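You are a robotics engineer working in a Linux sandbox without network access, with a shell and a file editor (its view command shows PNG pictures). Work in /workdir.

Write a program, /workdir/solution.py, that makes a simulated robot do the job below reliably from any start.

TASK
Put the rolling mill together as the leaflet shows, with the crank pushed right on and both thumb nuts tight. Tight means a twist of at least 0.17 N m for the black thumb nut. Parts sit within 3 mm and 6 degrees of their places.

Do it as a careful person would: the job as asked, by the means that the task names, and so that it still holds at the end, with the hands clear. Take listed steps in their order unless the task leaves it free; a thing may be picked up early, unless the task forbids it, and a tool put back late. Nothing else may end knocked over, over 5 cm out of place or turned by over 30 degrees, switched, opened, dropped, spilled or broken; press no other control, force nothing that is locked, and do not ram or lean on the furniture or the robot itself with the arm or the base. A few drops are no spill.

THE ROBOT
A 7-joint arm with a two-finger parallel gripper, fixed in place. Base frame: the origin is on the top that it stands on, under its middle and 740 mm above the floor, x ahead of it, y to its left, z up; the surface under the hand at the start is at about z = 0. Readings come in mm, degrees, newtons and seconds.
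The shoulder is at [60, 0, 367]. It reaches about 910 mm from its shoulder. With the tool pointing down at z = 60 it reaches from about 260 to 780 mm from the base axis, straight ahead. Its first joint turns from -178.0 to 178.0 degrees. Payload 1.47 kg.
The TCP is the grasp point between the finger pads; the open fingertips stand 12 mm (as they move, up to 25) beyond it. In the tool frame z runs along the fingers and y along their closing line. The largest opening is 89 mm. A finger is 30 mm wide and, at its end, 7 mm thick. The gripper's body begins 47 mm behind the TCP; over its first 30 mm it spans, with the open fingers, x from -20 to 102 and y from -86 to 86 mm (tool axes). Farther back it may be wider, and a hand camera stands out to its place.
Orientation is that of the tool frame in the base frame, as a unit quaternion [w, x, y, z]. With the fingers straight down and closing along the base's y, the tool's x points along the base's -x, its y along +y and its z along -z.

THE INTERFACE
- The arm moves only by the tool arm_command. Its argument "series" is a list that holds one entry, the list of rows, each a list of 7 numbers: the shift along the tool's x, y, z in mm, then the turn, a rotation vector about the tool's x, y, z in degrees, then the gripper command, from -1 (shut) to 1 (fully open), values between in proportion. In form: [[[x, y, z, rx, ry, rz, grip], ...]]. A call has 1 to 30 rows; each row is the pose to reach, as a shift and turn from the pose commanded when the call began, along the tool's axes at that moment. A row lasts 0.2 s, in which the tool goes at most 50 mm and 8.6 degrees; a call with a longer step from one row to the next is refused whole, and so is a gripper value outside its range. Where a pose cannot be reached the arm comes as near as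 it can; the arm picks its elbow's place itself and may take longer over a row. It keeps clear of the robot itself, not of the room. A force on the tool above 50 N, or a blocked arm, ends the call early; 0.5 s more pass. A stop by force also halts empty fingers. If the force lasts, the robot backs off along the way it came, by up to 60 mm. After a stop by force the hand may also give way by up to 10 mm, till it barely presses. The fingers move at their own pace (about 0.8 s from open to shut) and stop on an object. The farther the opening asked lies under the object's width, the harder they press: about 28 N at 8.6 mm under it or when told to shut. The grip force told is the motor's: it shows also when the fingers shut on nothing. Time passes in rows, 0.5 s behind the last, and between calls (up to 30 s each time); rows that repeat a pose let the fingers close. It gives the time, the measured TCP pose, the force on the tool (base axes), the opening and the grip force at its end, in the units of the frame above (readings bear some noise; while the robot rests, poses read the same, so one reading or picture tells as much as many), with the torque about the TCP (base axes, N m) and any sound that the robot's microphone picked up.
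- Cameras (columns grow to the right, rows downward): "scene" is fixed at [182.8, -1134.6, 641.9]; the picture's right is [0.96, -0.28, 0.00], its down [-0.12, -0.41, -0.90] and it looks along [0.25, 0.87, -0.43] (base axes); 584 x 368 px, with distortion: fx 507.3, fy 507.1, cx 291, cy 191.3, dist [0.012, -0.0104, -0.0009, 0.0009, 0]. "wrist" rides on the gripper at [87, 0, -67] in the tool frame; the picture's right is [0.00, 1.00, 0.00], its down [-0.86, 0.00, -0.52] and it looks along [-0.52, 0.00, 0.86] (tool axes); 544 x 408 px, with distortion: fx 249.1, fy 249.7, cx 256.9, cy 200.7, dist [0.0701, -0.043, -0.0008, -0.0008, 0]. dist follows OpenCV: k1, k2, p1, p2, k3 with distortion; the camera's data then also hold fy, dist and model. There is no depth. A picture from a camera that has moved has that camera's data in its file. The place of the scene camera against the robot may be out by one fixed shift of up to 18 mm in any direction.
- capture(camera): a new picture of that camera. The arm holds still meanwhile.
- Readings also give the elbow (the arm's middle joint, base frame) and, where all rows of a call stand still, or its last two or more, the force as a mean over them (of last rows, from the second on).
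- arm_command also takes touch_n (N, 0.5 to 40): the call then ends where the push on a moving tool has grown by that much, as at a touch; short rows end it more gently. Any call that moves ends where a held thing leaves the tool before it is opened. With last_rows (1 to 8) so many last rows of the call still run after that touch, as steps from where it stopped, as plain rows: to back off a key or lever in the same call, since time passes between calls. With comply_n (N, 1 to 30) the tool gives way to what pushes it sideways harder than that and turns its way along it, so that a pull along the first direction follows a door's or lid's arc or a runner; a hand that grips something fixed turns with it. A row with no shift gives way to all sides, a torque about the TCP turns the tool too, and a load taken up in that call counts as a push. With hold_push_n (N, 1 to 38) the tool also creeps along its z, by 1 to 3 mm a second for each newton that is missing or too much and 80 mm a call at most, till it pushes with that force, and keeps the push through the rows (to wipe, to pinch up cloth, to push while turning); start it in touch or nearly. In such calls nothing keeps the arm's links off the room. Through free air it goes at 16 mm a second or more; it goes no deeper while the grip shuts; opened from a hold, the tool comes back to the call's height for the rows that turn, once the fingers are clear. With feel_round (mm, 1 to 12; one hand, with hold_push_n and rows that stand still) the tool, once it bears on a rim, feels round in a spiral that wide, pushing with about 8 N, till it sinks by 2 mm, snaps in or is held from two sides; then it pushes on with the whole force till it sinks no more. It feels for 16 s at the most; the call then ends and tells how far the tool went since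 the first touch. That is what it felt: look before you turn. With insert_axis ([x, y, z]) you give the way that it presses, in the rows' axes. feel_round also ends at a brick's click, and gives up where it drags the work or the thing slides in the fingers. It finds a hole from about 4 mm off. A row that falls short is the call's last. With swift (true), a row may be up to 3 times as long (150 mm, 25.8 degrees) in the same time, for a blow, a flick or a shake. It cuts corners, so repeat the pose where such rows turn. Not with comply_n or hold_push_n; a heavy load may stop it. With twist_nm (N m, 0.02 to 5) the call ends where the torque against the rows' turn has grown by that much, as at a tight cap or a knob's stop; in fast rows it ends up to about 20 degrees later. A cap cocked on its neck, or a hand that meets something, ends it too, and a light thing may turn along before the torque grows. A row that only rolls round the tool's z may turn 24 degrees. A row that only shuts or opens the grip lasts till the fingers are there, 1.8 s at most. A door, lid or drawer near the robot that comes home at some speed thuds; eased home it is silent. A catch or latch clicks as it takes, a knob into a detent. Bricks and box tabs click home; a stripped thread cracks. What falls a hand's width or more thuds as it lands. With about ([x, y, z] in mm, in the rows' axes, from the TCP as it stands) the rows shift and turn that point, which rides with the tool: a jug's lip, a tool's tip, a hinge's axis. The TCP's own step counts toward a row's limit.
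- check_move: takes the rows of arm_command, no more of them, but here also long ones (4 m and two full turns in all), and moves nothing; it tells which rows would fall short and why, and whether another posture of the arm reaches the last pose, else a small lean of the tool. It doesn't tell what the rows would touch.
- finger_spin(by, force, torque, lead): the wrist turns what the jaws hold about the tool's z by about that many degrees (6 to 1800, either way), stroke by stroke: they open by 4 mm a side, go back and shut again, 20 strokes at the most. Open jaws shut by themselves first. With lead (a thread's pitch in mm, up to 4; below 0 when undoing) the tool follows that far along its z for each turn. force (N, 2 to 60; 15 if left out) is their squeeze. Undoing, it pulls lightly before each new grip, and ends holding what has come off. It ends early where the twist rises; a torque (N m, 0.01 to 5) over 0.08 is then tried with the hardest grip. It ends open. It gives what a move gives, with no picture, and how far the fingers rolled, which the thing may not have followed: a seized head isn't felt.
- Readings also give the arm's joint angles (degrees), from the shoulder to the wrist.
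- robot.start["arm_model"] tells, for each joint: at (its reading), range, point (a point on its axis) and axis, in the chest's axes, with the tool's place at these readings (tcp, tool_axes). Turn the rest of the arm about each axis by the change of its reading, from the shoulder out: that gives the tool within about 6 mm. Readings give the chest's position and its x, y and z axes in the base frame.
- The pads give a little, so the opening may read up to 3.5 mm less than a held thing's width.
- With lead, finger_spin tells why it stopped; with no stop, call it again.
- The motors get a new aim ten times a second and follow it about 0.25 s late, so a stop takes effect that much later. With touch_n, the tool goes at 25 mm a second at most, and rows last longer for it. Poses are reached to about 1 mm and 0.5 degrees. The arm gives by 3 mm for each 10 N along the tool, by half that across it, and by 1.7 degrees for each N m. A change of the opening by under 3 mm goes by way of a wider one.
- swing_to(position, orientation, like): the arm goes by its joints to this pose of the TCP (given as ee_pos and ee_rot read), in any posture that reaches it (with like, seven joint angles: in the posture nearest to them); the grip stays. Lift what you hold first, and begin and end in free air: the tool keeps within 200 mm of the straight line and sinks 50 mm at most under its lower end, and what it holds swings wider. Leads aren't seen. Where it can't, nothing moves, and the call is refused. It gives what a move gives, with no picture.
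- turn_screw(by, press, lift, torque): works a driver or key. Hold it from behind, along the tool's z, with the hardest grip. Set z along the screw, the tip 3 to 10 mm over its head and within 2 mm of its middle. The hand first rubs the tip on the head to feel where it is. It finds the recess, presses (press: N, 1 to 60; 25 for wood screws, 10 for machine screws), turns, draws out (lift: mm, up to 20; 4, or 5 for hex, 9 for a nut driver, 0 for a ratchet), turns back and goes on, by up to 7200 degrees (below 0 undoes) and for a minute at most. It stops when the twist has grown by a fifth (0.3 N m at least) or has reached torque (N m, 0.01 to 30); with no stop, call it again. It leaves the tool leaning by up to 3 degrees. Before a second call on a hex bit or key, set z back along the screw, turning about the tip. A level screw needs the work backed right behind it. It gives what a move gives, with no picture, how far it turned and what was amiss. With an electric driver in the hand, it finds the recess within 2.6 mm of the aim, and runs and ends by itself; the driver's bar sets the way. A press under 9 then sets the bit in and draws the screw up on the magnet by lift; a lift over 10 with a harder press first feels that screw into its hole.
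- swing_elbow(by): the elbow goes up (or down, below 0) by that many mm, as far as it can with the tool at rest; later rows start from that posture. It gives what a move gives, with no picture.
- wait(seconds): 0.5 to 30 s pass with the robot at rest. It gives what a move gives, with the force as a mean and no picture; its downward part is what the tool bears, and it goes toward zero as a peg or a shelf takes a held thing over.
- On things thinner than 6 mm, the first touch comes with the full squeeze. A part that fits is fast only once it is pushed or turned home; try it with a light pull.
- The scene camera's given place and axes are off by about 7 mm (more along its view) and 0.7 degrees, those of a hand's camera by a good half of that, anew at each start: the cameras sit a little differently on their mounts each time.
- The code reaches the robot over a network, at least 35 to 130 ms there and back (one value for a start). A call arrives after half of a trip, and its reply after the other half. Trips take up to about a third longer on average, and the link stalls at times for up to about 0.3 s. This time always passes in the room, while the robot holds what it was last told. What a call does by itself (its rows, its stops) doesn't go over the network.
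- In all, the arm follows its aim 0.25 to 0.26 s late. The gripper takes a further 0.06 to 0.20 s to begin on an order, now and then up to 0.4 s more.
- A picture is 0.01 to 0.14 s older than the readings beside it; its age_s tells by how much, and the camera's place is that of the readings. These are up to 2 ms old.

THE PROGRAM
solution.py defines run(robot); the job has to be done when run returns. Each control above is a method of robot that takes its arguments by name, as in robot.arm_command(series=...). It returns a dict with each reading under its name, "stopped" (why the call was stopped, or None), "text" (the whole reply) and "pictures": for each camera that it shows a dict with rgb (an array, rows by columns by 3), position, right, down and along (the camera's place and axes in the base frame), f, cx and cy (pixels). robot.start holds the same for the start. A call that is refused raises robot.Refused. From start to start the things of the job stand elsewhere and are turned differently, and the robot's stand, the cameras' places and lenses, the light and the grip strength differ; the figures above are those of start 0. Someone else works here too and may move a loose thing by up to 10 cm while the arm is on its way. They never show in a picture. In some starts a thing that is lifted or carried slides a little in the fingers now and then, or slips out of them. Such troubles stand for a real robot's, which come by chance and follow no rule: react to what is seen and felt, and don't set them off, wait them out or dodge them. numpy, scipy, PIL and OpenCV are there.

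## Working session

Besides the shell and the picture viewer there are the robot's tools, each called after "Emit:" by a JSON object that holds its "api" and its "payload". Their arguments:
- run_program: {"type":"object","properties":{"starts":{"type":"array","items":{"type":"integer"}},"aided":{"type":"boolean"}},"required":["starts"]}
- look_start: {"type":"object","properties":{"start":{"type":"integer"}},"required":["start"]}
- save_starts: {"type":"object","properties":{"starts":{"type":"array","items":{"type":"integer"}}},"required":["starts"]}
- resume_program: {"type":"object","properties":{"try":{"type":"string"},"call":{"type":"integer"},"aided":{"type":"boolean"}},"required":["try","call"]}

Start 0 reads:
clock: 0.0
ee_pos: [451.0, 103.4, 347.9]
ee_rot: [0.0, 0.0, 1.0, 0.0]
ft_force: [-0.9, -0.5, -0.5]
ft_torque: [0.04, -0.03, 0.0]
finger_gap: 88.8
gripper_force: 0.0
joint angles: [94.3, -39.6, -64.3, 124.9, -36.0, 77.6, -134.8]
elbow: [123.2, -165.6, 607.7]
chest position: [-0.3, -0.1, 366.9]
chest axes: [[1.0, 0.0, 0.0], [0.0, 1.0, 0.0], [0.0, 0.0, 1.0]]
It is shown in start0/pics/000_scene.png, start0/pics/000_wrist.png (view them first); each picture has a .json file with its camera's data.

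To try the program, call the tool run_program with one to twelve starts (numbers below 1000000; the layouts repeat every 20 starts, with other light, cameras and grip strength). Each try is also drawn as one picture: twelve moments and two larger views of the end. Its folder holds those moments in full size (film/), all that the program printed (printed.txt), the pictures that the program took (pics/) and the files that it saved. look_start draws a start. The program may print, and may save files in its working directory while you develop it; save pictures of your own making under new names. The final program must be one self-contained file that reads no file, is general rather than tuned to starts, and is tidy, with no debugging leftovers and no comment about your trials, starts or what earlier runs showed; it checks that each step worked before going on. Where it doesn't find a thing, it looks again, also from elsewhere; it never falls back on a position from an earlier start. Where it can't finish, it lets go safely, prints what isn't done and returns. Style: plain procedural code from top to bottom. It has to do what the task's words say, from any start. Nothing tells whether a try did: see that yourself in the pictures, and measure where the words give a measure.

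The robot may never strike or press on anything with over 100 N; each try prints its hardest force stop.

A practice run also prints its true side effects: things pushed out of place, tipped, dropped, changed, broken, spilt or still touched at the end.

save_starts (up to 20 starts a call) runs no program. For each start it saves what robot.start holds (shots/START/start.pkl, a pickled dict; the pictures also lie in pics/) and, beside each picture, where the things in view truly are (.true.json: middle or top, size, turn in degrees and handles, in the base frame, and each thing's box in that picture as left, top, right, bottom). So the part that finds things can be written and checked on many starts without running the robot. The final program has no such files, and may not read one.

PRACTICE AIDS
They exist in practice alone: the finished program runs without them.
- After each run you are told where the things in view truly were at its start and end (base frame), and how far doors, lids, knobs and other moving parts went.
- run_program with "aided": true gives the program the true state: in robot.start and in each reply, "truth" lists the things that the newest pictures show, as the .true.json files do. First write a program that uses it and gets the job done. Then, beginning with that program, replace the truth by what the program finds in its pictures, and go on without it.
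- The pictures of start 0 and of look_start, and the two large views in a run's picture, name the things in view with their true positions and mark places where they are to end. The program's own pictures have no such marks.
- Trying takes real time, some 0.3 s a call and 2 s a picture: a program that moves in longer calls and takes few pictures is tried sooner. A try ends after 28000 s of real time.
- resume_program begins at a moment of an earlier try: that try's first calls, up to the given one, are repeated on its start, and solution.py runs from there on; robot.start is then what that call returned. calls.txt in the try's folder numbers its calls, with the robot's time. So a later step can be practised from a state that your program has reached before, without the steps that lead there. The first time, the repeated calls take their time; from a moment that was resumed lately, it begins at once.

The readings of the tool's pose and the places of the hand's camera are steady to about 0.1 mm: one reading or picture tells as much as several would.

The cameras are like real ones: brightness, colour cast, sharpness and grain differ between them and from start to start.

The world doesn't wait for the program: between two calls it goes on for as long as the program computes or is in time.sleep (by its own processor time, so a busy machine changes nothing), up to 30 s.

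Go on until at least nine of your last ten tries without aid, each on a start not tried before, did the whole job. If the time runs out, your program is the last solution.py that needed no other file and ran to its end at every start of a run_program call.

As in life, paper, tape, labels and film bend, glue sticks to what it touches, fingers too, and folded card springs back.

```bash
cd /workdir; ls -laR . | head -50; cat start0/pics/*.json; nproc; free -g
```

```text
.:
total 16
drwxr-xr-x  4 agent agent 4096 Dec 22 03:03 .
drwxr-xr-x 22 root  root  4096 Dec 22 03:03 ..
drwxr-xr-x  2 agent agent 4096 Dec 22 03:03 pics
drwxr-xr-x  3 agent agent 4096 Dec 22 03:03 start0

./pics:
total 8
drwxr-xr-x 2 agent agent 4096 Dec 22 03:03 .
drwxr-xr-x 4 agent agent 4096 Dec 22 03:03 ..

./start0:
total 12
drwxr-xr-x 3 agent agent 4096 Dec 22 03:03 .
drwxr-xr-x 4 agent agent 4096 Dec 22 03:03 ..
drwxr-xr-x 2 agent agent 4096 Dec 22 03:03 pics

./start0/pics:
total 728
drwxr-xr-x 2 agent agent   4096 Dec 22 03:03 .
drwxr-xr-x 3 agent agent   4096 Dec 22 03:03 ..
-rw-r--r-- 1 agent agent    273 Jan  1  1970 000_scene.json
-rw-r--r-- 1 agent agent 373874 Jan  1  1970 000_scene.png
-rw-r--r-- 1 agent agent    272 Jan  1  1970 000_wrist.json
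-rw-r--r-- 1 agent agent 350261 Jan  1  1970 000_wrist.png
{"position": [182.8, -1134.6, 641.9], "right": [0.9597, -0.281, 0.0], "down": [-0.1207, -0.4121, -0.9031], "along": [0.2538, 0.8667, -0.4294], "f": 507.3, "cx": 291.0, "cy": 191.3, "fy": 507.1, "dist": [0.012, -0.0104, -0.0009, 0.0009, 0], "model": "radial", "age_s": 0.07}{"position": [364.3, 103.7, 415.5], "right": [0.0004, 1.0, 0.0001], "down": [0.8562, -0.0004, 0.5167], "along": [0.5167, -0.0001, -0.8562], "f": 249.1, "cx": 256.9, "cy": 200.7, "fy": 249.7, "dist": [0.0701, -0.043, -0.0008, -0.0008, 0], "model": "radial", "age_s": 0.038}2
               total        used        free      shared  buff/cache   available
Mem:               3           0           3           0           0           3
Swap:              0           0           0
```

View /workdir/start0/pics/000_scene.png

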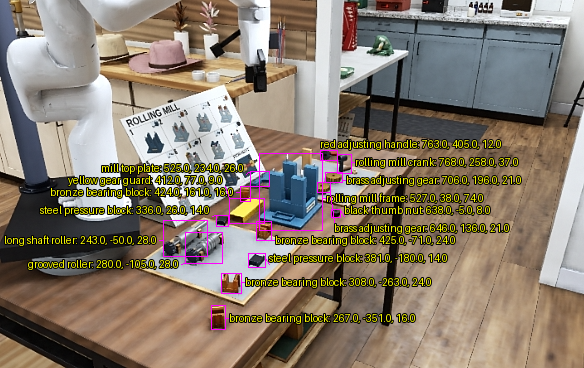

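View /workdir/start0/pics/000_wrist.png

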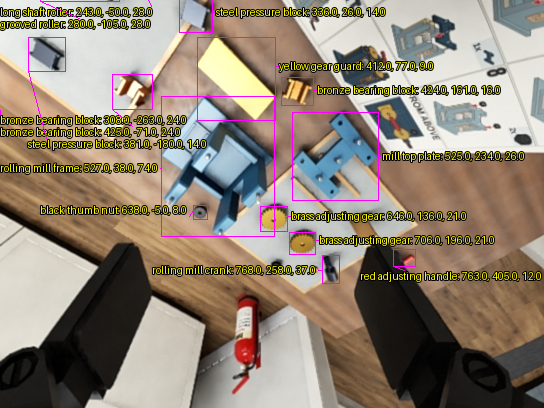

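Emit:
{"api": "save_starts", "payload": {"starts": [0,1,2,3,4,5,6,7,8,9,10,11,12,13,14,15,16,17,18,19]}}

```text
shots/0: start.pkl, pics/000_scene.true.json, pics/000_wrist.true.json
shots/1: start.pkl, pics/000_scene.true.json, pics/000_wrist.true.json
shots/2: start.pkl, pics/000_scene.true.json, pics/000_wrist.true.json
shots/3: start.pkl, pics/000_scene.true.json, pics/000_wrist.true.json
shots/4: start.pkl, pics/000_scene.true.json, pics/000_wrist.true.json
shots/5: start.pkl, pics/000_scene.true.json, pics/000_wrist.true.json
shots/6: start.pkl, pics/000_scene.true.json, pics/000_wrist.true.json
shots/7: start.pkl, pics/000_scene.true.json, pics/000_wrist.true.json
shots/8: start.pkl, pics/000_scene.true.json, pics/000_wrist.true.json
shots/9: start.pkl, pics/000_scene.true.json, pics/000_wrist.true.json
shots/10: start.pkl, pics/000_scene.true.json, pics/000_wrist.true.json
shots/11: start.pkl, pics/000_scene.true.json, pics/000_wrist.true.json
shots/12: start.pkl, pics/000_scene.true.json, pics/000_wrist.true.json
shots/13: start.pkl, pics/000_scene.true.json, pics/000_wrist.true.json
shots/14: start.pkl, pics/000_scene.true.json, pics/000_wrist.true.json
shots/15: start.pkl, pics/000_scene.true.json, pics/000_wrist.true.json
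shots/16: start.pkl, pics/000_scene.true.json, pics/000_wrist.true.json
start 17: the simulator could not run this start; take another
shots/18: start.pkl, pics/000_scene.true.json, pics/000_wrist.true.json
shots/19: start.pkl, pics/000_scene.true.json, pics/000_wrist.true.json
```

Emit:
{"api": "look_start", "payload": {"start": 1}}

```text
clock: 0.0
ee_pos: [246.5, 371.2, 319.9]
ee_rot: [0.0, 0.0, 1.0, 0.0]
ft_force: [0.5, 1.0, 0.5]
ft_torque: [0.02, 0.0, 0.03]
finger_gap: 89.2
gripper_force: 0.1
joint angles: [56.7, -9.8, 6.3, 128.6, 1.2, 61.1, -117.7]
elbow: [55.2, 6.2, 665.0]
chest position: [0.0, -0.0, 367.0]
chest axes: [[1.0, 0.0, 0.0], [0.0, 1.0, 0.0], [0.0, 0.0, 1.0]]
pictures: runs/002_start1/pics/000_scene.png, runs/002_start1/pics/000_wrist.png
```

```bash
cd /workdir; ls -R shots/0 runs; cat shots/0/pics/000_scene.true.json; echo; cat shots/0/pics/000_wrist.true.json; python3 -c "
import pickle
d=pickle.load(open('shots/0/start.pkl','rb'))
for k,v in d.items():
    if k=='pictures':
        for c,p in v.items(): print(c,{a:(b if a!='rgb' else b.shape) for a,b in p.items()})
    else: print(k,v)
"; python3 --version; pip list 2>/dev/null
```

```text
runs:
002_start1

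runs/002_start1:
pics

runs/002_start1/pics:
000_scene.json
000_scene.png
000_wrist.json
000_wrist.png

shots/0:
pics
start.pkl

shots/0/pics:
000_scene.json
000_scene.png
000_scene.true.json
000_wrist.json
000_wrist.png
000_wrist.true.json
{"time_s": 0.0, "things": [{"name": "rolling mill frame", "centre": [527.0, 38.0, 74.0], "size": [146.0, 124.0, 148.0], "yaw": 48.0, "tilt": 0, "foot_top_z": [0.0, 148.0], "box": [259, 153, 322, 230]}, {"name": "bronze bearing block", "centre": [308.0, -263.0, 24.0], "size": [24.0, 34.0, 31.0], "yaw": -111.0, "tilt": 0, "foot_top_z": [8.0, 39.0], "box": [221, 273, 241, 293]}, {"name": "bronze bearing block", "centre": [267.0, -351.0, 16.0], "size": [24.0, 34.0, 31.0], "yaw": -9.0, "tilt": 0, "foot_top_z": [0.0, 31.0], "box": [211, 305, 225, 329]}, {"name": "bronze bearing block", "centre": [424.0, 161.0, 16.0], "size": [24.0, 34.0, 31.0], "yaw": -18.0, "tilt": 0, "foot_top_z": [0.0, 31.0], "box": [240, 186, 250, 201]}, {"name": "bronze bearing block", "centre": [425.0, -71.0, 24.0], "size": [24.0, 34.0, 31.0], "yaw": -41.0, "tilt": 0, "foot_top_z": [8.0, 39.0], "box": [256, 221, 271, 240]}, {"name": "long shaft roller", "centre": [243.0, -50.0, 28.0], "size": [144.0, 30.0, 30.0], "yaw": 46.0, "tilt": 11, "foot_top_z": [10.0, 46.0], "box": [163, 220, 207, 256]}, {"name": "steel pressure block", "centre": [381.0, -180.0, 14.0], "size": [24.0, 34.0, 12.0], "yaw": -39.0, "tilt": 0, "foot_top_z": [8.0, 20.0], "box": [248, 253, 265, 267]}, {"name": "grooved roller", "centre": [280.0, -105.0, 28.0], "size": [116.0, 30.0, 30.0], "yaw": 46.0, "tilt": 11, "foot_top_z": [10.0, 46.0], "box": [185, 232, 222, 263]}, {"name": "steel pressure block", "centre": [336.0, 26.0, 14.0], "size": [24.0, 34.0, 12.0], "yaw": 155.0, "tilt": 0, "foot_top_z": [8.0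, 20.0], "box": [216, 215, 228, 226]}, {"name": "yellow gear guard", "centre": [412.0, 77.0, 9.0], "size": [19.0, 44.0, 108.0], "yaw": -15.0, "tilt": 90, "foot_top_z": [0.0, 19.0], "box": [229, 198, 264, 223]}, {"name": "mill top plate", "centre": [525.0, 234.0, 26.0], "size": [102.0, 102.0, 24.0], "yaw": 135.0, "tilt": 11, "foot_top_z": [4.0, 48.0], "box": [250, 171, 269, 186]}, {"name": "brass adjusting gear", "centre": [646.0, 136.0, 21.0], "size": [47.0, 47.0, 10.0], "yaw": 45.0, "tilt": 0, "foot_top_z": [16.0, 26.0], "box": [317, 182, 330, 192]}, {"name": "brass adjusting gear", "centre": [706.0, 196.0, 21.0], "size": [47.0, 47.0, 10.0], "yaw": 45.0, "tilt": 0, "foot_top_z": [16.0, 26.0], "box": [325, 172, 342, 182]}, {"name": "red adjusting handle", "centre": [763.0, 405.0, 12.0], "size": [58.0, 31.0, 52.0], "yaw": 142.0, "tilt": 102, "foot_top_z": [-10.0, 33.0], "box": [320, 150, 337, 160]}, {"name": "rolling mill crank", "centre": [768.0, 258.0, 37.0], "size": [49.0, 22.0, 58.0], "yaw": 21.0, "tilt": 0, "foot_top_z": [8.0, 66.0], "box": [337, 154, 351, 173]}, {"name": "black thumb nut", "centre": [638.0, -5.0, 8.0], "size": [25.0, 25.0, 15.0], "yaw": -97.0, "tilt": 0, "foot_top_z": [0.0, 15.0], "box": [331, 209, 340, 217]}]}
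{"time_s": 0.0, "things": [{"name": "rolling mill frame", "centre": [527.0, 38.0, 74.0], "size": [146.0, 124.0, 148.0], "yaw": 48.0, "tilt": 0, "foot_top_z": [0.0, 148.0], "box": [161, 96, 274, 236]}, {"name": "bronze bearing block", "centre": [308.0, -263.0, 24.0], "size": [24.0, 34.0, 31.0], "yaw": -111.0, "tilt": 0, "foot_top_z": [8.0, 39.0], "box": [-53, -26, -9, 25]}, {"name": "bronze bearing block", "centre": [267.0, -351.0, 16.0], "size": [24.0, 34.0, 31.0], "yaw": -9.0, "tilt": 0, "foot_top_z": [0.0, 31.0]}, {"name": "bronze bearing block", "centre": [424.0, 161.0, 16.0], "size": [24.0, 34.0, 31.0], "yaw": -18.0, "tilt": 0, "foot_top_z": [0.0, 31.0], "box": [281, 77, 313, 105]}, {"name": "bronze bearing block", "centre": [425.0, -71.0, 24.0], "size": [24.0, 34.0, 31.0], "yaw": -41.0, "tilt": 0, "foot_top_z": [8.0, 39.0], "box": [112, 74, 152, 109]}, {"name": "long shaft roller", "centre": [243.0, -50.0, 28.0], "size": [144.0, 30.0, 30.0], "yaw": 46.0, "tilt": 11, "foot_top_z": [10.0, 46.0], "box": [134, -62, 169, -31]}, {"name": "steel pressure block", "centre": [381.0, -180.0, 14.0], "size": [24.0, 34.0, 12.0], "yaw": -39.0, "tilt": 0, "foot_top_z": [8.0, 20.0], "box": [28, 37, 65, 71]}, {"name": "grooved roller", "centre": [280.0, -105.0, 28.0], "size": [116.0, 30.0, 30.0], "yaw": 46.0, "tilt": 11, "foot_top_z": [10.0, 46.0], "box": [40, -60, 119, 1]}, {"name": "steel pressure block", "centre": [336.0, 26.0, 14.0], "size": [24.0, 34.0, 12.0], "yaw": 155.0, "tilt": 0, "foot_top_z": [8.0, 20.0], "box": [179, -5, 212, 32]}, {"name": "yellow gear guard", "centre": [412.0, 77.0, 9.0], "size": [19.0, 44.0, 108.0], "yaw": -15.0, "tilt": 90, "foot_top_z": [0.0, 19.0], "box": [197, 37, 275, 120]}, {"name": "mill top plate", "centre": [525.0, 234.0, 26.0], "size": [102.0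, 102.0, 24.0], "yaw": 135.0, "tilt": 11, "foot_top_z": [4.0, 48.0], "box": [292, 112, 378, 200]}, {"name": "brass adjusting gear", "centre": [646.0, 136.0, 21.0], "size": [47.0, 47.0, 10.0], "yaw": 45.0, "tilt": 0, "foot_top_z": [16.0, 26.0], "box": [260, 206, 287, 231]}, {"name": "brass adjusting gear", "centre": [706.0, 196.0, 21.0], "size": [47.0, 47.0, 10.0], "yaw": 45.0, "tilt": 0, "foot_top_z": [16.0, 26.0], "box": [289, 232, 315, 254]}, {"name": "red adjusting handle", "centre": [763.0, 405.0, 12.0], "size": [58.0, 31.0, 52.0], "yaw": 142.0, "tilt": 102, "foot_top_z": [-10.0, 33.0], "box": [393, 249, 415, 266]}, {"name": "rolling mill crank", "centre": [768.0, 258.0, 37.0], "size": [49.0, 22.0, 58.0], "yaw": 21.0, "tilt": 0, "foot_top_z": [8.0, 66.0], "box": [322, 255, 339, 283]}, {"name": "black thumb nut", "centre": [638.0, -5.0, 8.0], "size": [25.0, 25.0, 15.0], "yaw": -97.0, "tilt": 0, "foot_top_z": [0.0, 15.0], "box": [193, 205, 207, 219]}]}stopped None
text clock: 0.0
ee_pos: [451.0, 103.4, 347.9]
ee_rot: [0.0, 0.0, 1.0, 0.0]
ft_force: [-0.9, -0.5, -0.5]
ft_torque: [0.04, -0.03, 0.0]
finger_gap: 88.8
gripper_force: 0.0
joint angles: [94.3, -39.6, -64.3, 124.9, -36.0, 77.6, -134.8]
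elbow: [123.2, -165.6, 607.7]
chest position: [-0.3, -0.1, 366.9]
chest axes: [[1.0, 0.0, 0.0], [0.0, 1.0, 0.0], [0.0, 0.0, 1.0]]
clock 0.0
ee_pos [451.0, 103.4, 347.9]
ee_rot [0.0, 0.0, 1.0, 0.0]
ft_force [-0.9, -0.5, -0.5]
ft_torque [0.04, -0.03, 0.0]
finger_gap 88.8
gripper_force 0.0
joint angles [94.3, -39.6, -64.3, 124.9, -36.0, 77.6, -134.8]
elbow [123.2, -165.6, 607.7]
chest position [-0.3, -0.1, 366.9]
chest axes [[1.0, 0.0, 0.0], [0.0, 1.0, 0.0], [0.0, 0.0, 1.0]]
scene {'position': array([  182.8, -1134.6,   641.9]), 'right': array([ 0.9597, -0.281 ,  0.    ]), 'down': array([-0.1207, -0.4121, -0.9031]), 'along': array([ 0.2538,  0.8667, -0.4294]), 'f': 507.3, 'cx': 291.0, 'cy': 191.3, 'fy': 507.1, 'dist': array([ 0.012 , -0.0104, -0.0009,  0.0009,  0.    ]), 'model': 'radial', 'age_s': 0.07, 'rgb': (368, 584, 3)}
wrist {'position': array([364.3, 103.7, 415.5]), 'right': array([4.e-04, 1.e+00, 1.e-04]), 'down': array([ 8.562e-01, -4.000e-04,  5.167e-01]), 'along': array([ 5.167e-01, -1.000e-04, -8.562e-01]), 'f': 249.1, 'cx': 256.9, 'cy': 200.7, 'fy': 249.7, 'dist': array([ 0.0701, -0.043 , -0.0008, -0.0008,  0.    ]), 'model': 'radial', 'age_s': 0.038, 'rgb': (408, 544, 3)}
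arm_model {'at': [94.34, -39.57, -64.34, 124.95, -36.02, 77.56, -134.79], 'range': [[-175.0, 175.0], [-116.0, 118.0], [-175.0, 175.0], [-3.0, 181.0], [-175.0, 175.0], [-95.0, 178.0], [-175.0, 175.0]], 'point': [[60.0, 0.0, 0.0], [60.0, 0.0, 0.0], [74.1, -186.1, 225.9], [120.0, -165.0, 240.4], [397.6, 49.6, 227.8], [397.6, 49.6, 227.8], [451.2, 103.5, 130.8]], 'axis': [[0.0, 0.0, 1.0], [-0.9971, -0.0757, 0.0], [0.0482, -0.6351, 0.7709], [-0.4844, 0.6601, 0.5741], [0.6884, 0.6926, -0.2155], [-0.7093, 0.705, -0.0002], [0.0001, -0.0002, -1.0]], 'slides': [False, False, False, False, False, False, False], 'tcp': [451.2, 103.5, -19.0], 'tool_axes': [[-1.0, 0.0007, -0.0001], [0.0007, 1.0, -0.0002], [0.0001, -0.0002, -1.0]]}
Python 3.13.15
```

View /workdir/runs/002_start1/pics/000_scene.png

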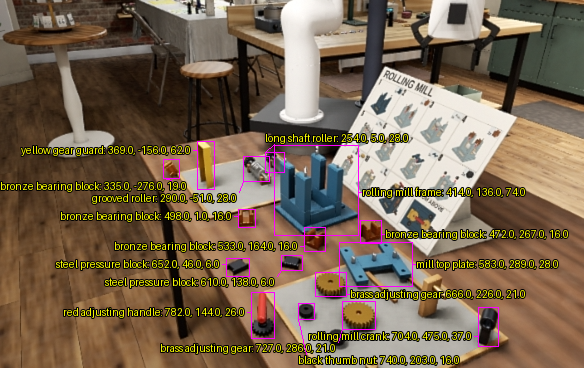

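View /workdir/runs/002_start1/pics/000_wrist.png

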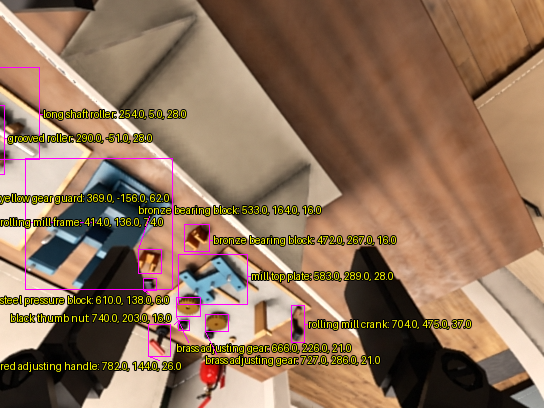

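```bash
cd /workdir; mkdir -p my; cat > my/summ.py <<'E'
import json,pickle,glob,numpy as np,cv2
for s in range(20):
    if s==17: continue
    d=pickle.load(open(f'shots/{s}/start.pkl','rb'))
    print('== start',s,d['ee_pos'],d['ee_rot'],d['joint angles'],'cam',d['pictures']['scene']['position'],d['pictures']['scene']['rgb'].shape,d['pictures']['wrist']['rgb'].shape,d['pictures']['wrist']['f'])
    t=json.load(open(f'shots/{s}/pics/000_scene.true.json'))['things']
    if s<6:
      for x in sorted(t,key=lambda x:x['name']):
        print('  ',x['name'],x['centre'],x['size'],x['yaw'],x['tilt'],x['foot_top_z'], {k:v for k,v in x.items() if k not in('name','centre','size','yaw','tilt','foot_top_z','box')} or '')
ims=[pickle.load(open(f'shots/{s}/start.pkl','rb'))['pictures']['scene']['rgb'] for s in range(20) if s!=17]
ims=[cv2.resize(i,(584,368)) for i in ims]+[np.zeros((368,584,3),np.uint8)]*5
for k in range(3):
    M=np.vstack([np.hstack(ims[k*9+r*3:k*9+r*3+3]) for r in range(3) if len(ims[k*9+r*3:k*9+r*3+3])==3])
    cv2.imwrite(f'my/mont{k}.png',M[...,::-1])
E
python3 my/summ.py; python3 -c "
import sys,pkgutil; print([m.name for m in pkgutil.iter_modules() if 'site-packages' in str(m.module_finder)])"; which gcc g++ cc
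```

```text
== start 0 [451.0, 103.4, 347.9] [0.0, 0.0, 1.0, 0.0] [94.3, -39.6, -64.3, 124.9, -36.0, 77.6, -134.8] cam [  182.8 -1134.6   641.9] (368, 584, 3) (408, 544, 3) 249.1
   black thumb nut [638.0, -5.0, 8.0] [25.0, 25.0, 15.0] -97.0 0 [0.0, 15.0] 
   brass adjusting gear [646.0, 136.0, 21.0] [47.0, 47.0, 10.0] 45.0 0 [16.0, 26.0] 
   brass adjusting gear [706.0, 196.0, 21.0] [47.0, 47.0, 10.0] 45.0 0 [16.0, 26.0] 
   bronze bearing block [308.0, -263.0, 24.0] [24.0, 34.0, 31.0] -111.0 0 [8.0, 39.0] 
   bronze bearing block [267.0, -351.0, 16.0] [24.0, 34.0, 31.0] -9.0 0 [0.0, 31.0] 
   bronze bearing block [424.0, 161.0, 16.0] [24.0, 34.0, 31.0] -18.0 0 [0.0, 31.0] 
   bronze bearing block [425.0, -71.0, 24.0] [24.0, 34.0, 31.0] -41.0 0 [8.0, 39.0] 
   grooved roller [280.0, -105.0, 28.0] [116.0, 30.0, 30.0] 46.0 11 [10.0, 46.0] 
   long shaft roller [243.0, -50.0, 28.0] [144.0, 30.0, 30.0] 46.0 11 [10.0, 46.0] 
   mill top plate [525.0, 234.0, 26.0] [102.0, 102.0, 24.0] 135.0 11 [4.0, 48.0] 
   red adjusting handle [763.0, 405.0, 12.0] [58.0, 31.0, 52.0] 142.0 102 [-10.0, 33.0] 
   rolling mill crank [768.0, 258.0, 37.0] [49.0, 22.0, 58.0] 21.0 0 [8.0, 66.0] 
   rolling mill frame [527.0, 38.0, 74.0] [146.0, 124.0, 148.0] 48.0 0 [0.0, 148.0] 
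   steel pressure block [381.0, -180.0, 14.0] [24.0, 34.0, 12.0] -39.0 0 [8.0, 20.0] 
   steel pressure block [336.0, 26.0, 14.0] [24.0, 34.0, 12.0] 155.0 0 [8.0, 20.0] 
   yellow gear guard [412.0, 77.0, 9.0] [19.0, 44.0, 108.0] -15.0 90 [0.0, 19.0] 
== start 1 [246.5, 371.2, 319.9] [0.0, 0.0, 1.0, 0.0] [56.7, -9.8, 6.3, 128.6, 1.2, 61.1, -117.7] cam [1302.8  345.8  543.6] (368, 584, 3) (408, 544, 3) 249.1
   black thumb nut [740.0, 203.0, 16.0] [25.0, 25.0, 15.0] 73.0 0 [8.0, 23.0] 
   brass adjusting gear [666.0, 226.0, 21.0] [47.0, 47.0, 10.0] 44.0 0 [16.0, 26.0] 
   brass adjusting gear [727.0, 286.0, 21.0] [47.0, 47.0, 10.0] 44.0 0 [16.0, 26.0] 
   bronze bearing block [498.0, 1.0, 16.0] [24.0, 34.0, 31.0] 22.0 0 [0.0, 31.0] 
   bronze bearing block [335.0, -276.0, 19.0] [24.0, 34.0, 31.0] 134.0 27 [0.0, 39.0] 
   bronze bearing block [533.0, 164.0, 16.0] [24.0, 34.0, 31.0] -22.0 0 [0.0, 31.0] 
   bronze bearing block [472.0, 267.0, 16.0] [24.0, 34.0, 31.0] 40.0 0 [0.0, 31.0] 
   grooved roller [290.0, -51.0, 28.0] [116.0, 30.0, 30.0] 45.0 11 [10.0, 46.0] 
   long shaft roller [254.0, 5.0, 28.0] [144.0, 30.0, 30.0] 45.0 11 [10.0, 46.0] 
   mill top plate [583.0, 289.0, 28.0] [102.0, 102.0, 24.0] 119.0 0 [16.0, 40.0] 
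   red adjusting handle [782.0, 144.0, 26.0] [58.0, 31.0, 52.0] -161.0 0 [0.0, 52.0] 
   rolling mill crank [704.0, 475.0, 37.0] [49.0, 22.0, 58.0] 168.0 0 [8.0, 66.0] 
   rolling mill frame [414.0, 136.0, 74.0] [146.0, 124.0, 148.0] -42.0 0 [0.0, 148.0] 
   steel pressure block [652.0, 46.0, 6.0] [24.0, 34.0, 12.0] 56.0 0 [0.0, 12.0] 
   steel pressure block [610.0, 138.0, 6.0] [24.0, 34.0, 12.0] -179.0 0 [0.0, 12.0] 
   yellow gear guard [369.0, -156.0, 62.0] [19.0, 44.0, 108.0] -42.0 0 [8.0, 116.0] 
== start 2 [282.8, 324.8, 338.0] [0.0, 0.0, 1.0, 0.0] [47.7, -15.0, 7.3, 130.6, 2.1, 64.3, -126.2] cam [ 482.7 -883.   354.4] (368, 584, 3) (408, 544, 3) 249.1
   black thumb nut [764.0, 71.0, 16.0] [25.0, 25.0, 15.0] -162.0 0 [8.0, 23.0] 
   brass adjusting gear [729.0, 153.0, 21.0] [47.0, 47.0, 10.0] 45.0 0 [16.0, 26.0] 
   brass adjusting gear [790.0, 212.0, 21.0] [47.0, 47.0, 10.0] 45.0 0 [16.0, 26.0] 
   bronze bearing block [586.0, -72.0, 16.0] [24.0, 34.0, 31.0] -81.0 0 [0.0, 31.0] 
   bronze bearing block [312.0, -230.0, 24.0] [24.0, 34.0, 31.0] -97.0 0 [8.0, 39.0] 
   bronze bearing block [398.0, -286.0, 24.0] [24.0, 34.0, 31.0] -84.0 0 [8.0, 39.0] 
   bronze bearing block [680.0, 73.0, 16.0] [24.0, 34.0, 31.0] 156.0 0 [0.0, 31.0] 
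   grooved roller [361.0, -122.0, 28.0] [116.0, 30.0, 30.0] 45.0 11 [10.0, 46.0] 
   long shaft roller [325.0, -66.0, 28.0] [144.0, 30.0, 30.0] 45.0 11 [10.0, 46.0] 
   mill top plate [639.0, 204.0, 28.0] [102.0, 102.0, 24.0] -45.0 0 [16.0, 40.0] 
   red adjusting handle [658.0, 365.0, 26.0] [58.0, 31.0, 52.0] 129.0 0 [0.0, 52.0] 
   rolling mill crank [844.0, 239.0, 37.0] [49.0, 22.0, 58.0] 118.0 0 [8.0, 66.0] 
   rolling mill frame [525.0, 56.0, 74.0] [146.0, 124.0, 148.0] 48.0 0 [0.0, 148.0] 
   steel pressure block [675.0, -7.0, 6.0] [24.0, 34.0, 12.0] -172.0 0 [0.0, 12.0] 
   steel pressure block [220.0, -275.0, 6.0] [24.0, 34.0, 12.0] 14.0 0 [0.0, 12.0] 
   yellow gear guard [447.0, 125.0, 54.0] [19.0, 44.0, 108.0] 129.0 0 [0.0, 108.0] 
== start 3 [331.9, -218.6, 309.6] [0.0, 0.0, 1.0, 0.0] [-51.0, -22.9, 11.2, 141.9, 5.0, 60.7, 136.9] cam [1322.3  418.2  501.7] (368, 584, 3) (408, 544, 3) 249.1
   black thumb nut [670.0, 46.0, 8.0] [25.0, 25.0, 15.0] 125.0 0 [0.0, 15.0] 
   brass adjusting gear [697.0, 110.0, 21.0] [47.0, 47.0, 10.0] 45.0 0 [16.0, 26.0] 
   brass adjusting gear [757.0, 170.0, 21.0] [47.0, 47.0, 10.0] 45.0 0 [16.0, 26.0] 
   bronze bearing block [400.0, -373.0, 16.0] [24.0, 34.0, 31.0] 31.0 0 [0.0, 31.0] 
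   bronze bearing block [339.0, -322.0, 24.0] [24.0, 34.0, 31.0] -152.0 0 [8.0, 39.0] 
   bronze bearing block [302.0, -255.0, 24.0] [24.0, 34.0, 31.0] -158.0 0 [8.0, 39.0] 
   bronze bearing block [512.0, -195.0, 24.0] [24.0, 34.0, 31.0] -2.0 0 [8.0, 39.0] 
   grooved roller [325.0, -157.0, 28.0] [116.0, 30.0, 30.0] 45.0 11 [10.0, 46.0] 
   long shaft roller [289.0, -101.0, 28.0] [144.0, 30.0, 30.0] 45.0 11 [10.0, 46.0] 
   mill top plate [824.0, 271.0, 20.0] [102.0, 102.0, 24.0] -153.0 0 [8.0, 32.0] 
   red adjusting handle [652.0, -16.0, 26.0] [58.0, 31.0, 52.0] 50.0 0 [0.0, 52.0] 
   rolling mill crank [697.0, 424.0, 23.0] [49.0, 22.0, 58.0] -73.0 81 [-6.0, 52.0] 
   rolling mill frame [513.0, 50.0, 74.0] [146.0, 124.0, 148.0] 52.0 0 [0.0, 148.0] 
   steel pressure block [478.0, -265.0, 12.0] [24.0, 34.0, 12.0] -78.0 20 [0.0, 25.0] 
   steel pressure block [301.0, -396.0, 6.0] [24.0, 34.0, 12.0] 117.0 0 [0.0, 12.0] 
   yellow gear guard [542.0, -93.0, 54.0] [19.0, 44.0, 108.0] -121.0 0 [0.0, 108.0] 
== start 4 [458.0, 67.2, 318.2] [0.0, 0.0, 1.0, 0.0] [89.1, -38.9, -67.2, 128.7, -37.3, 72.8, -139.8] cam [1208.3  454.6  512.3] (368, 584, 3) (408, 544, 3) 249.1
   black thumb nut [766.0, 74.0, 8.0] [25.0, 25.0, 15.0] 119.0 0 [0.0, 15.0] 
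   brass adjusting gear [661.0, 145.0, 21.0] [47.0, 47.0, 10.0] 45.0 0 [16.0, 26.0] 
   brass adjusting gear [721.0, 205.0, 21.0] [47.0, 47.0, 10.0] 45.0 0 [16.0, 26.0] 
   bronze bearing block [381.0, 70.0, 16.0] [24.0, 34.0, 31.0] 77.0 0 [0.0, 31.0] 
   bronze bearing block [234.0, -250.0, 24.0] [24.0, 34.0, 31.0] -174.0 0 [8.0, 39.0] 
   bronze bearing block [284.0, -181.0, 24.0] [24.0, 34.0, 31.0] -9.0 0 [8.0, 39.0] 
   bronze bearing block [431.0, 115.0, 16.0] [24.0, 34.0, 31.0] 99.0 0 [0.0, 31.0] 
   grooved roller [276.0, -118.0, 28.0] [116.0, 30.0, 30.0] 43.0 11 [10.0, 46.0] 
   long shaft roller [242.0, -61.0, 28.0] [144.0, 30.0, 30.0] 43.0 11 [10.0, 46.0] 
   mill top plate [599.0, 239.0, 28.0] [102.0, 102.0, 24.0] 45.0 0 [16.0, 40.0] 
   red adjusting handle [483.0, 165.0, 12.0] [58.0, 31.0, 52.0] 154.0 102 [-10.0, 33.0] 
   rolling mill crank [646.0, 357.0, 37.0] [49.0, 22.0, 58.0] 108.0 0 [8.0, 66.0] 
   rolling mill frame [586.0, 13.0, 74.0] [146.0, 124.0, 148.0] -27.0 0 [0.0, 148.0] 
   steel pressure block [551.0, -121.0, 6.0] [24.0, 34.0, 12.0] 146.0 0 [0.0, 12.0] 
   steel pressure block [412.0, -202.0, 14.0] [24.0, 34.0, 12.0] 93.0 0 [8.0, 20.0] 
   yellow gear guard [361.0, -352.0, 54.0] [19.0, 44.0, 108.0] 155.0 0 [0.0, 108.0] 
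== start 5 [461.9, 266.6, 371.4] [0.0, 0.0, 1.0, 0.0] [26.0, 1.0, 7.6, 108.5, -0.1, 70.5, -146.3] cam [1382.    23.7  398.8] (368, 584, 3) (408, 544, 3) 249.1
   black thumb nut [666.0, 91.0, 16.0] [25.0, 25.0, 15.0] -9.0 0 [8.0, 23.0] 
   brass adjusting gear [577.0, 154.0, 21.0] [47.0, 47.0, 10.0] 35.0 0 [16.0, 26.0] 
   brass adjusting gear [647.0, 203.0, 21.0] [47.0, 47.0, 10.0] 35.0 0 [16.0, 26.0] 
   bronze bearing block [447.0, -161.0, 20.0] [24.0, 34.0, 31.0] -80.0 20 [0.0, 41.0] 
   bronze bearing block [158.0, -225.0, 24.0] [24.0, 34.0, 31.0] -61.0 0 [8.0, 39.0] 
   bronze bearing block [238.0, -236.0, 24.0] [24.0, 34.0, 31.0] -69.0 0 [8.0, 39.0] 
   bronze bearing block [274.0, -342.0, 21.0] [24.0, 34.0, 31.0] -145.0 18 [0.0, 41.0] 
   grooved roller [214.0, -132.0, 28.0] [116.0, 30.0, 30.0] 45.0 11 [10.0, 46.0] 
   long shaft roller [178.0, -76.0, 28.0] [144.0, 30.0, 30.0] 45.0 11 [10.0, 46.0] 
   mill top plate [405.0, 112.0, 12.0] [102.0, 102.0, 24.0] 136.0 0 [0.0, 24.0] 
   red adjusting handle [650.0, 408.0, 34.0] [58.0, 31.0, 52.0] 56.0 0 [8.0, 60.0] 
   rolling mill crank [669.0, 317.0, 37.0] [49.0, 22.0, 58.0] -168.0 0 [8.0, 66.0] 
   rolling mill frame [518.0, -30.0, 74.0] [146.0, 124.0, 148.0] 64.0 0 [0.0, 148.0] 
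   steel pressure block [382.0, -238.0, 11.0] [24.0, 34.0, 12.0] -97.0 13 [0.0, 21.0] 
   steel pressure block [325.0, -198.0, 14.0] [24.0, 34.0, 12.0] -169.0 0 [8.0, 20.0] 
   yellow gear guard [261.0, 52.0, 13.0] [19.0, 44.0, 108.0] -160.0 90 [0.0, 27.0] 
== start 6 [494.0, 8.5, 356.2] [0.0, 0.0, 1.0, 0.0] [88.3, -37.4, -70.8, 118.3, -35.9, 78.4, -149.8] cam [1459.3   53.9  437.5] (368, 584, 3) (408, 544, 3) 249.1
== start 7 [456.2, -78.9, 309.1] [0.0, -0.001, 1.0, 0.0] [-99.8, -54.0, 69.6, 127.9, 50.0, 82.0, 128.4] cam [1543.6   63.3  419.4] (368, 584, 3) (408, 544, 3) 249.1
== start 8 [460.9, -41.6, 274.5] [0.0, 0.0, 1.0, 0.0] [77.3, -41.2, -73.7, 132.7, -43.0, 68.0, -152.2] cam [1288.6  408.8  430.7] (368, 584, 3) (408, 544, 3) 249.1
== start 9 [379.8, 243.7, 376.3] [0.0, 0.0, 1.0, 0.0] [46.5, -14.7, -8.2, 123.9, -2.2, 70.6, -140.7] cam [ 296.3 -823.   472.9] (368, 584, 3) (408, 544, 3) 249.1
== start 10 [399.8, -17.1, 347.0] [0.0, 0.0, 1.0, 0.0] [74.6, -58.8, -55.2, 134.7, -44.6, 89.0, -141.1] cam [ 494.7 -852.3  351.1] (368, 584, 3) (408, 544, 3) 249.1
== start 11 [403.6, -226.3, 368.2] [0.0, 0.0, 1.0, 0.0] [-55.8, -13.4, 20.4, 123.3, 5.0, 69.4, 142.4] cam [ 383.  -964.6  456.6] (368, 584, 3) (408, 544, 3) 249.1
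== start 12 [65.8, 523.8, 274.7] [0.0, 0.0, 1.0, 0.0] [83.5, 13.2, 6.3, 109.4, -1.7, 57.5, -89.4] cam [ 750.2 -422.1  487.4] (368, 584, 3) (408, 544, 3) 249.1
== start 13 [280.7, -336.3, 335.5] [0.0, 0.0, 1.0, 0.0] [-62.7, -13.2, 5.6, 129.3, 1.4, 63.8, 122.1] cam [1344.3  247.2  507.9] (368, 584, 3) (408, 544, 3) 249.1
== start 14 [343.5, 99.7, 361.9] [0.0, 0.0, 1.0, 0.0] [55.1, -40.6, -28.0, 141.7, -18.3, 76.1, -142.3] cam [ 773.8 1113.5  449.1] (368, 584, 3) (408, 544, 3) 249.1
== start 15 [404.9, 161.3, 361.0] [0.0, 0.0, 1.0, 0.0] [73.6, -25.5, -41.7, 129.3, -17.6, 71.2, -139.3] cam [1408.3  200.   323.2] (368, 584, 3) (408, 544, 3) 249.1
== start 16 [439.1, -147.0, 318.0] [0.001, -0.001, 1.0, 0.0] [-109.2, -51.8, 69.1, 126.7, 47.9, 81.6, 119.9] cam [ 166.6 -907.   426. ] (368, 584, 3) (408, 544, 3) 249.1
== start 18 [438.9, 146.9, 323.7] [0.0, 0.0, 1.0, 0.0] [57.7, -14.3, -34.1, 129.8, -9.0, 62.3, -151.4] cam [  586.2 -1250.    411.2] (368, 584, 3) (408, 544, 3) 249.1
== start 19 [454.2, -89.9, 298.9] [0.0, -0.001, 1.0, 0.0] [-101.7, -54.4, 70.9, 128.9, 51.1, 80.9, 126.4] cam [  592.  -1227.9   535.4] (368, 584, 3) (408, 544, 3) 249.1
['OpenGL', 'PIL', 'absl', 'etils', 'fsspec', 'glfw', 'importlib_resources', 'mujoco', 'numpy', 'scipy', 'typing_extensions', 'zipp']which: no gcc in (/usr/local/sbin:/usr/local/bin:/usr/sbin:/usr/bin:/sbin:/bin)
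which: no g++ in (/usr/local/sbin:/usr/local/bin:/usr/sbin:/usr/bin:/sbin:/bin)
which: no cc in (/usr/local/sbin:/usr/local/bin:/usr/sbin:/usr/bin:/sbin:/bin)
```

View /workdir/my/mont0.png

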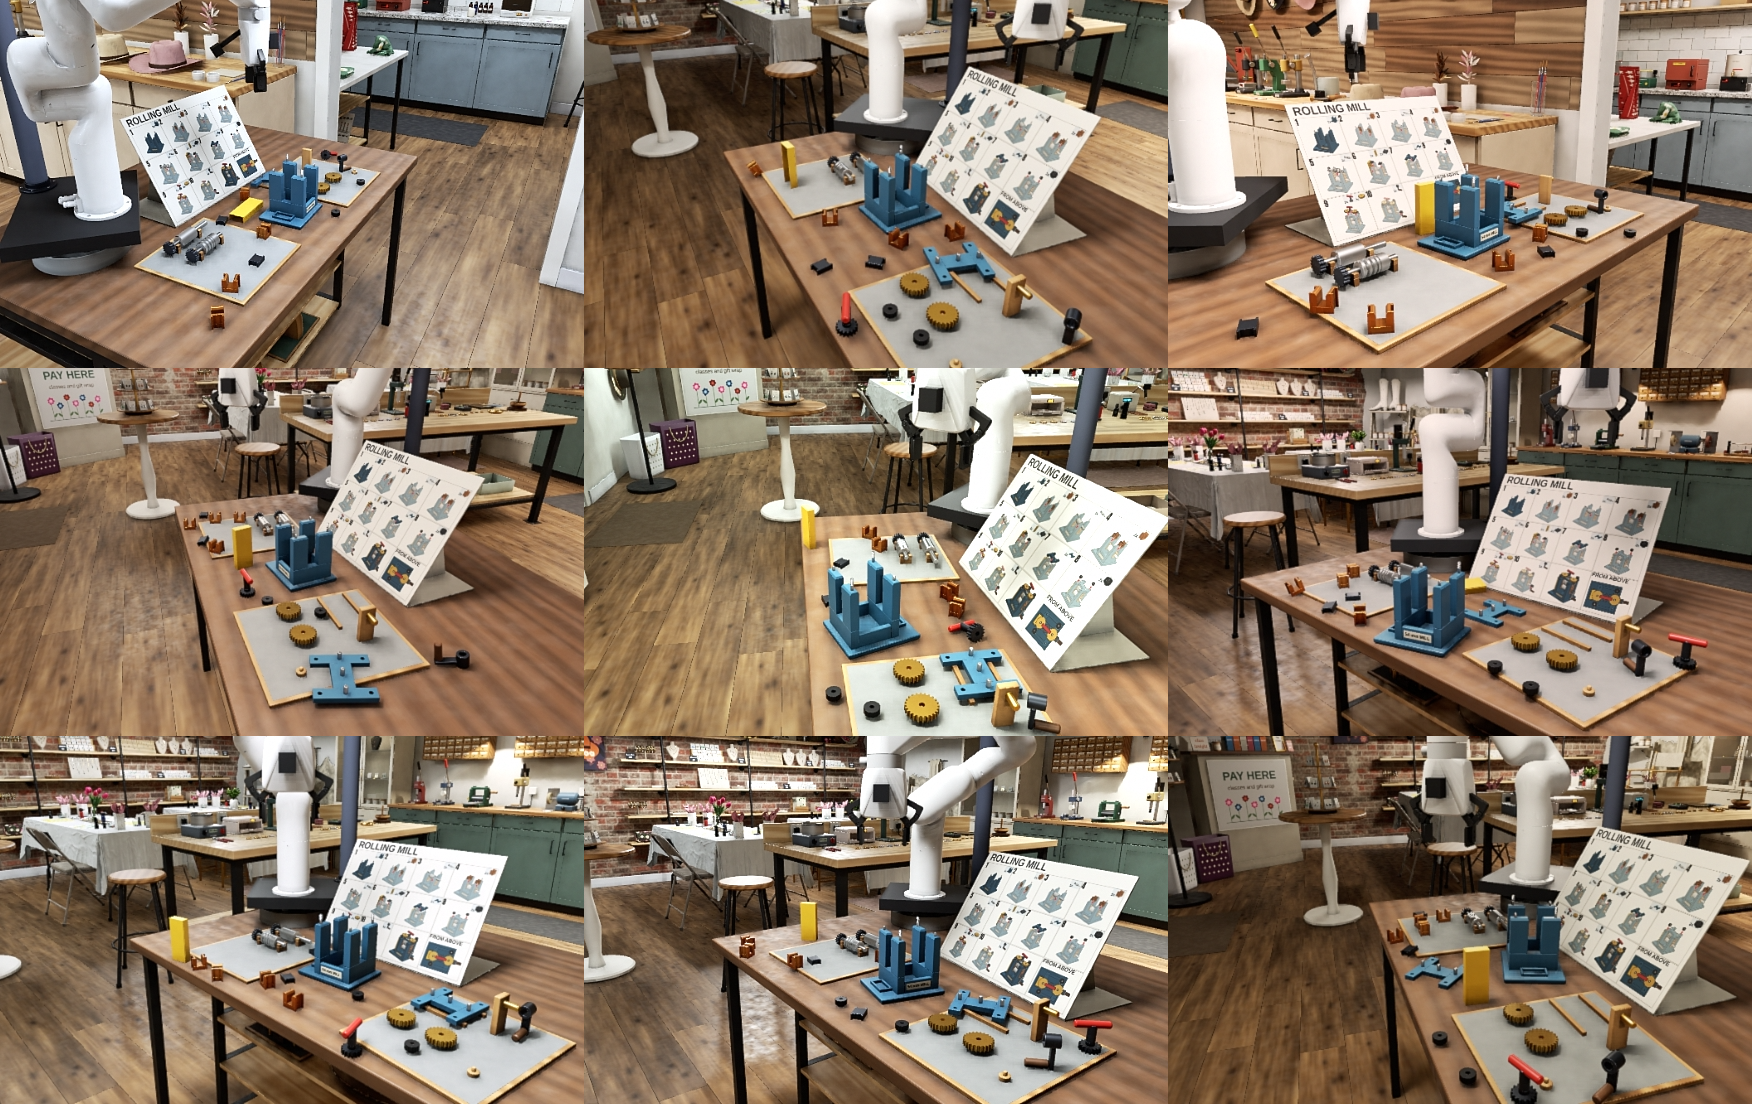

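View /workdir/my/mont1.png

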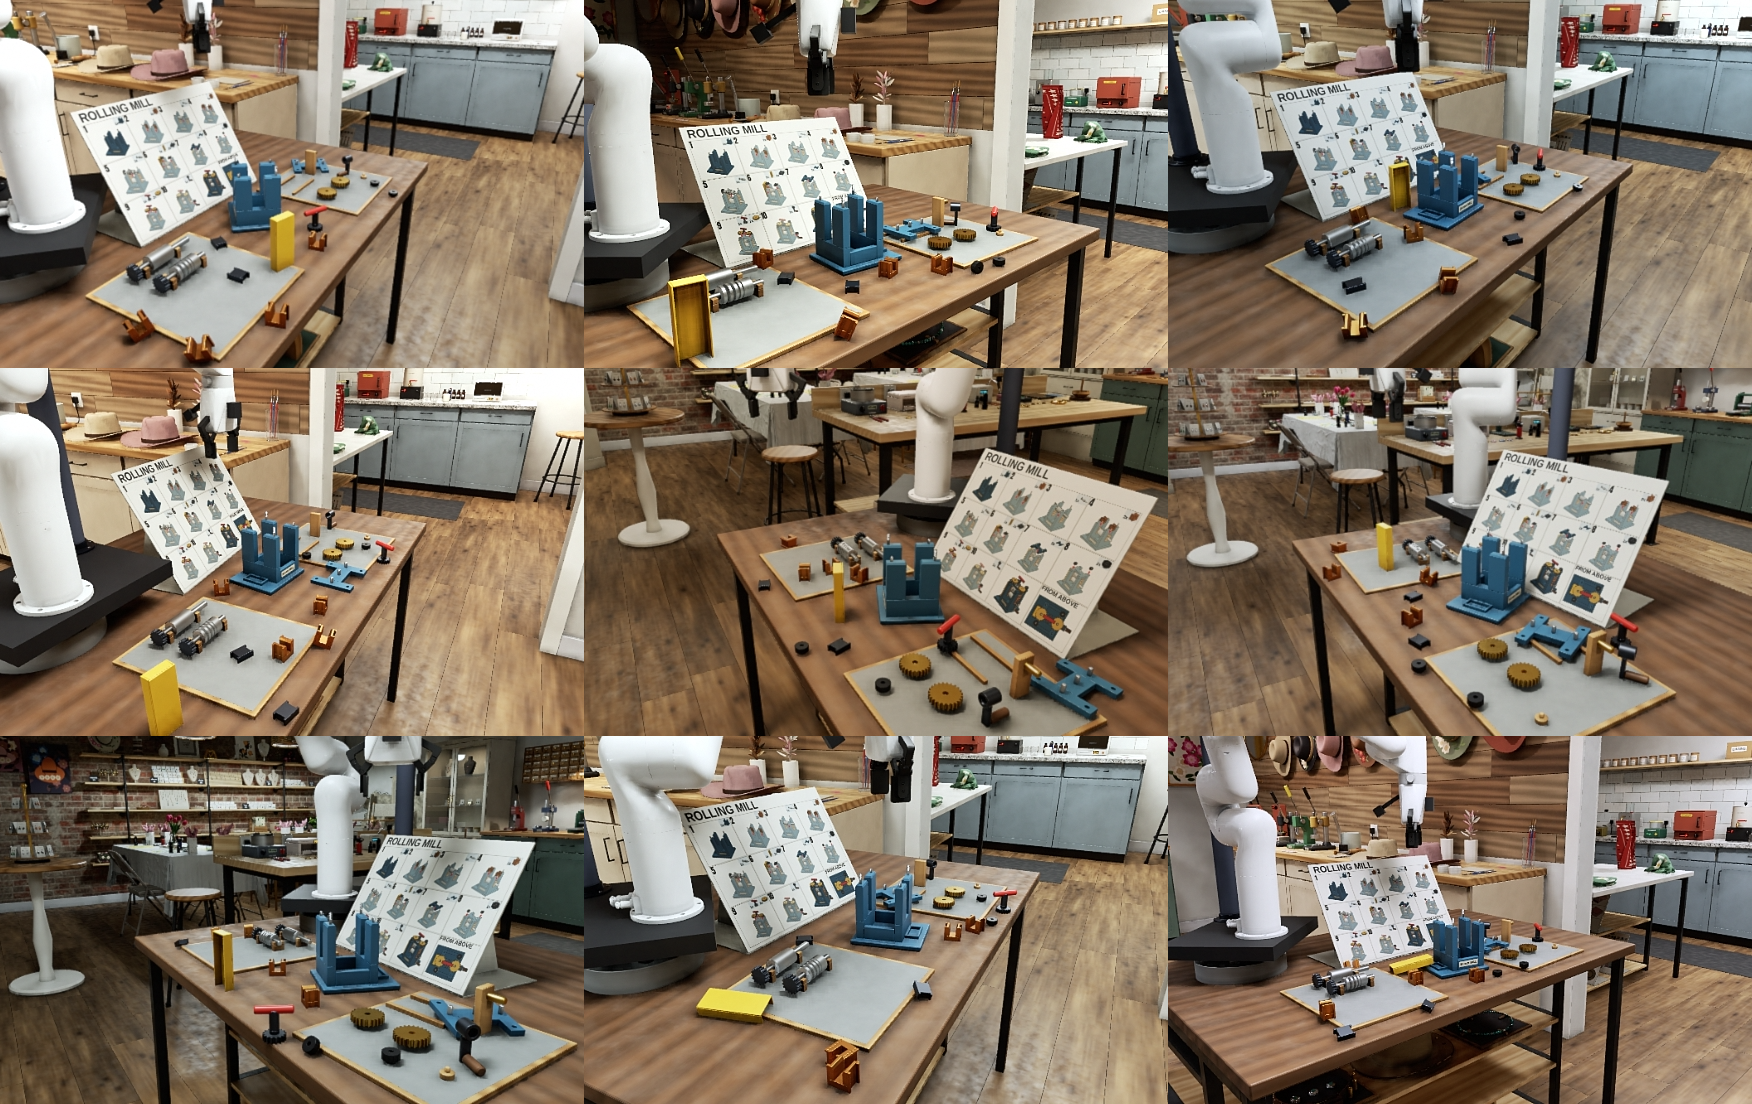

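```bash
cd /workdir; cat > my/geo.py <<'E'
import numpy as np, json, cv2, pickle
def loadpic(p):
    d=json.load(open(p[:-4]+'.json')); d['rgb']=cv2.imread(p)[...,::-1].copy()
    for k in('position','right','down','along','dist'): d[k]=np.array(d[k],float)
    return d
def K(p): return np.array([[p['f'],0,p['cx']],[0,p['fy'],p['cy']],[0,0,1]])
def Rc(p): return np.array([p['right'],p['down'],p['along']]).T
def ray(p,uv):
    uv=np.array(uv,float).reshape(-1,1,2)
    n=cv2.undistortPoints(uv,K(p),np.array(p['dist'],float)).reshape(-1,2)
    d=np.c_[n,np.ones(len(n))]@Rc(p).T
    return d/np.linalg.norm(d,axis=1,keepdims=True)
def onz(p,uv,z):
    d=ray(p,uv); return p['position']+d*((z-p['position'][2])/d[:,2])[:,None]
def proj(p,X):
    X=np.array(X,float).reshape(-1,3); c=(X-p['position'])@Rc(p)
    return cv2.projectPoints(c,np.zeros(3),np.zeros(3),K(p),np.array(p['dist'],float))[0].reshape(-1,2)
def tri(obs):
    A=np.zeros((3,3));b=np.zeros(3)
    for p,uv in obs:
        d=ray(p,uv)[0]; M=np.eye(3)-np.outer(d,d); A+=M; b+=M@p['position']
    return np.linalg.solve(A,b)
E
python3 -c "
import sys; sys.path.insert(0,'my')
from geo import *
from scipy.optimize import least_squares
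p=loadpic('shots/2/pics/000_scene.png')
cv2.imwrite('my/t.png',cv2.resize(p['rgb'][...,::-1],None,fx=3,fy=3,interpolation=cv2.INTER_CUBIC))
"
```

```text
(no output)
```

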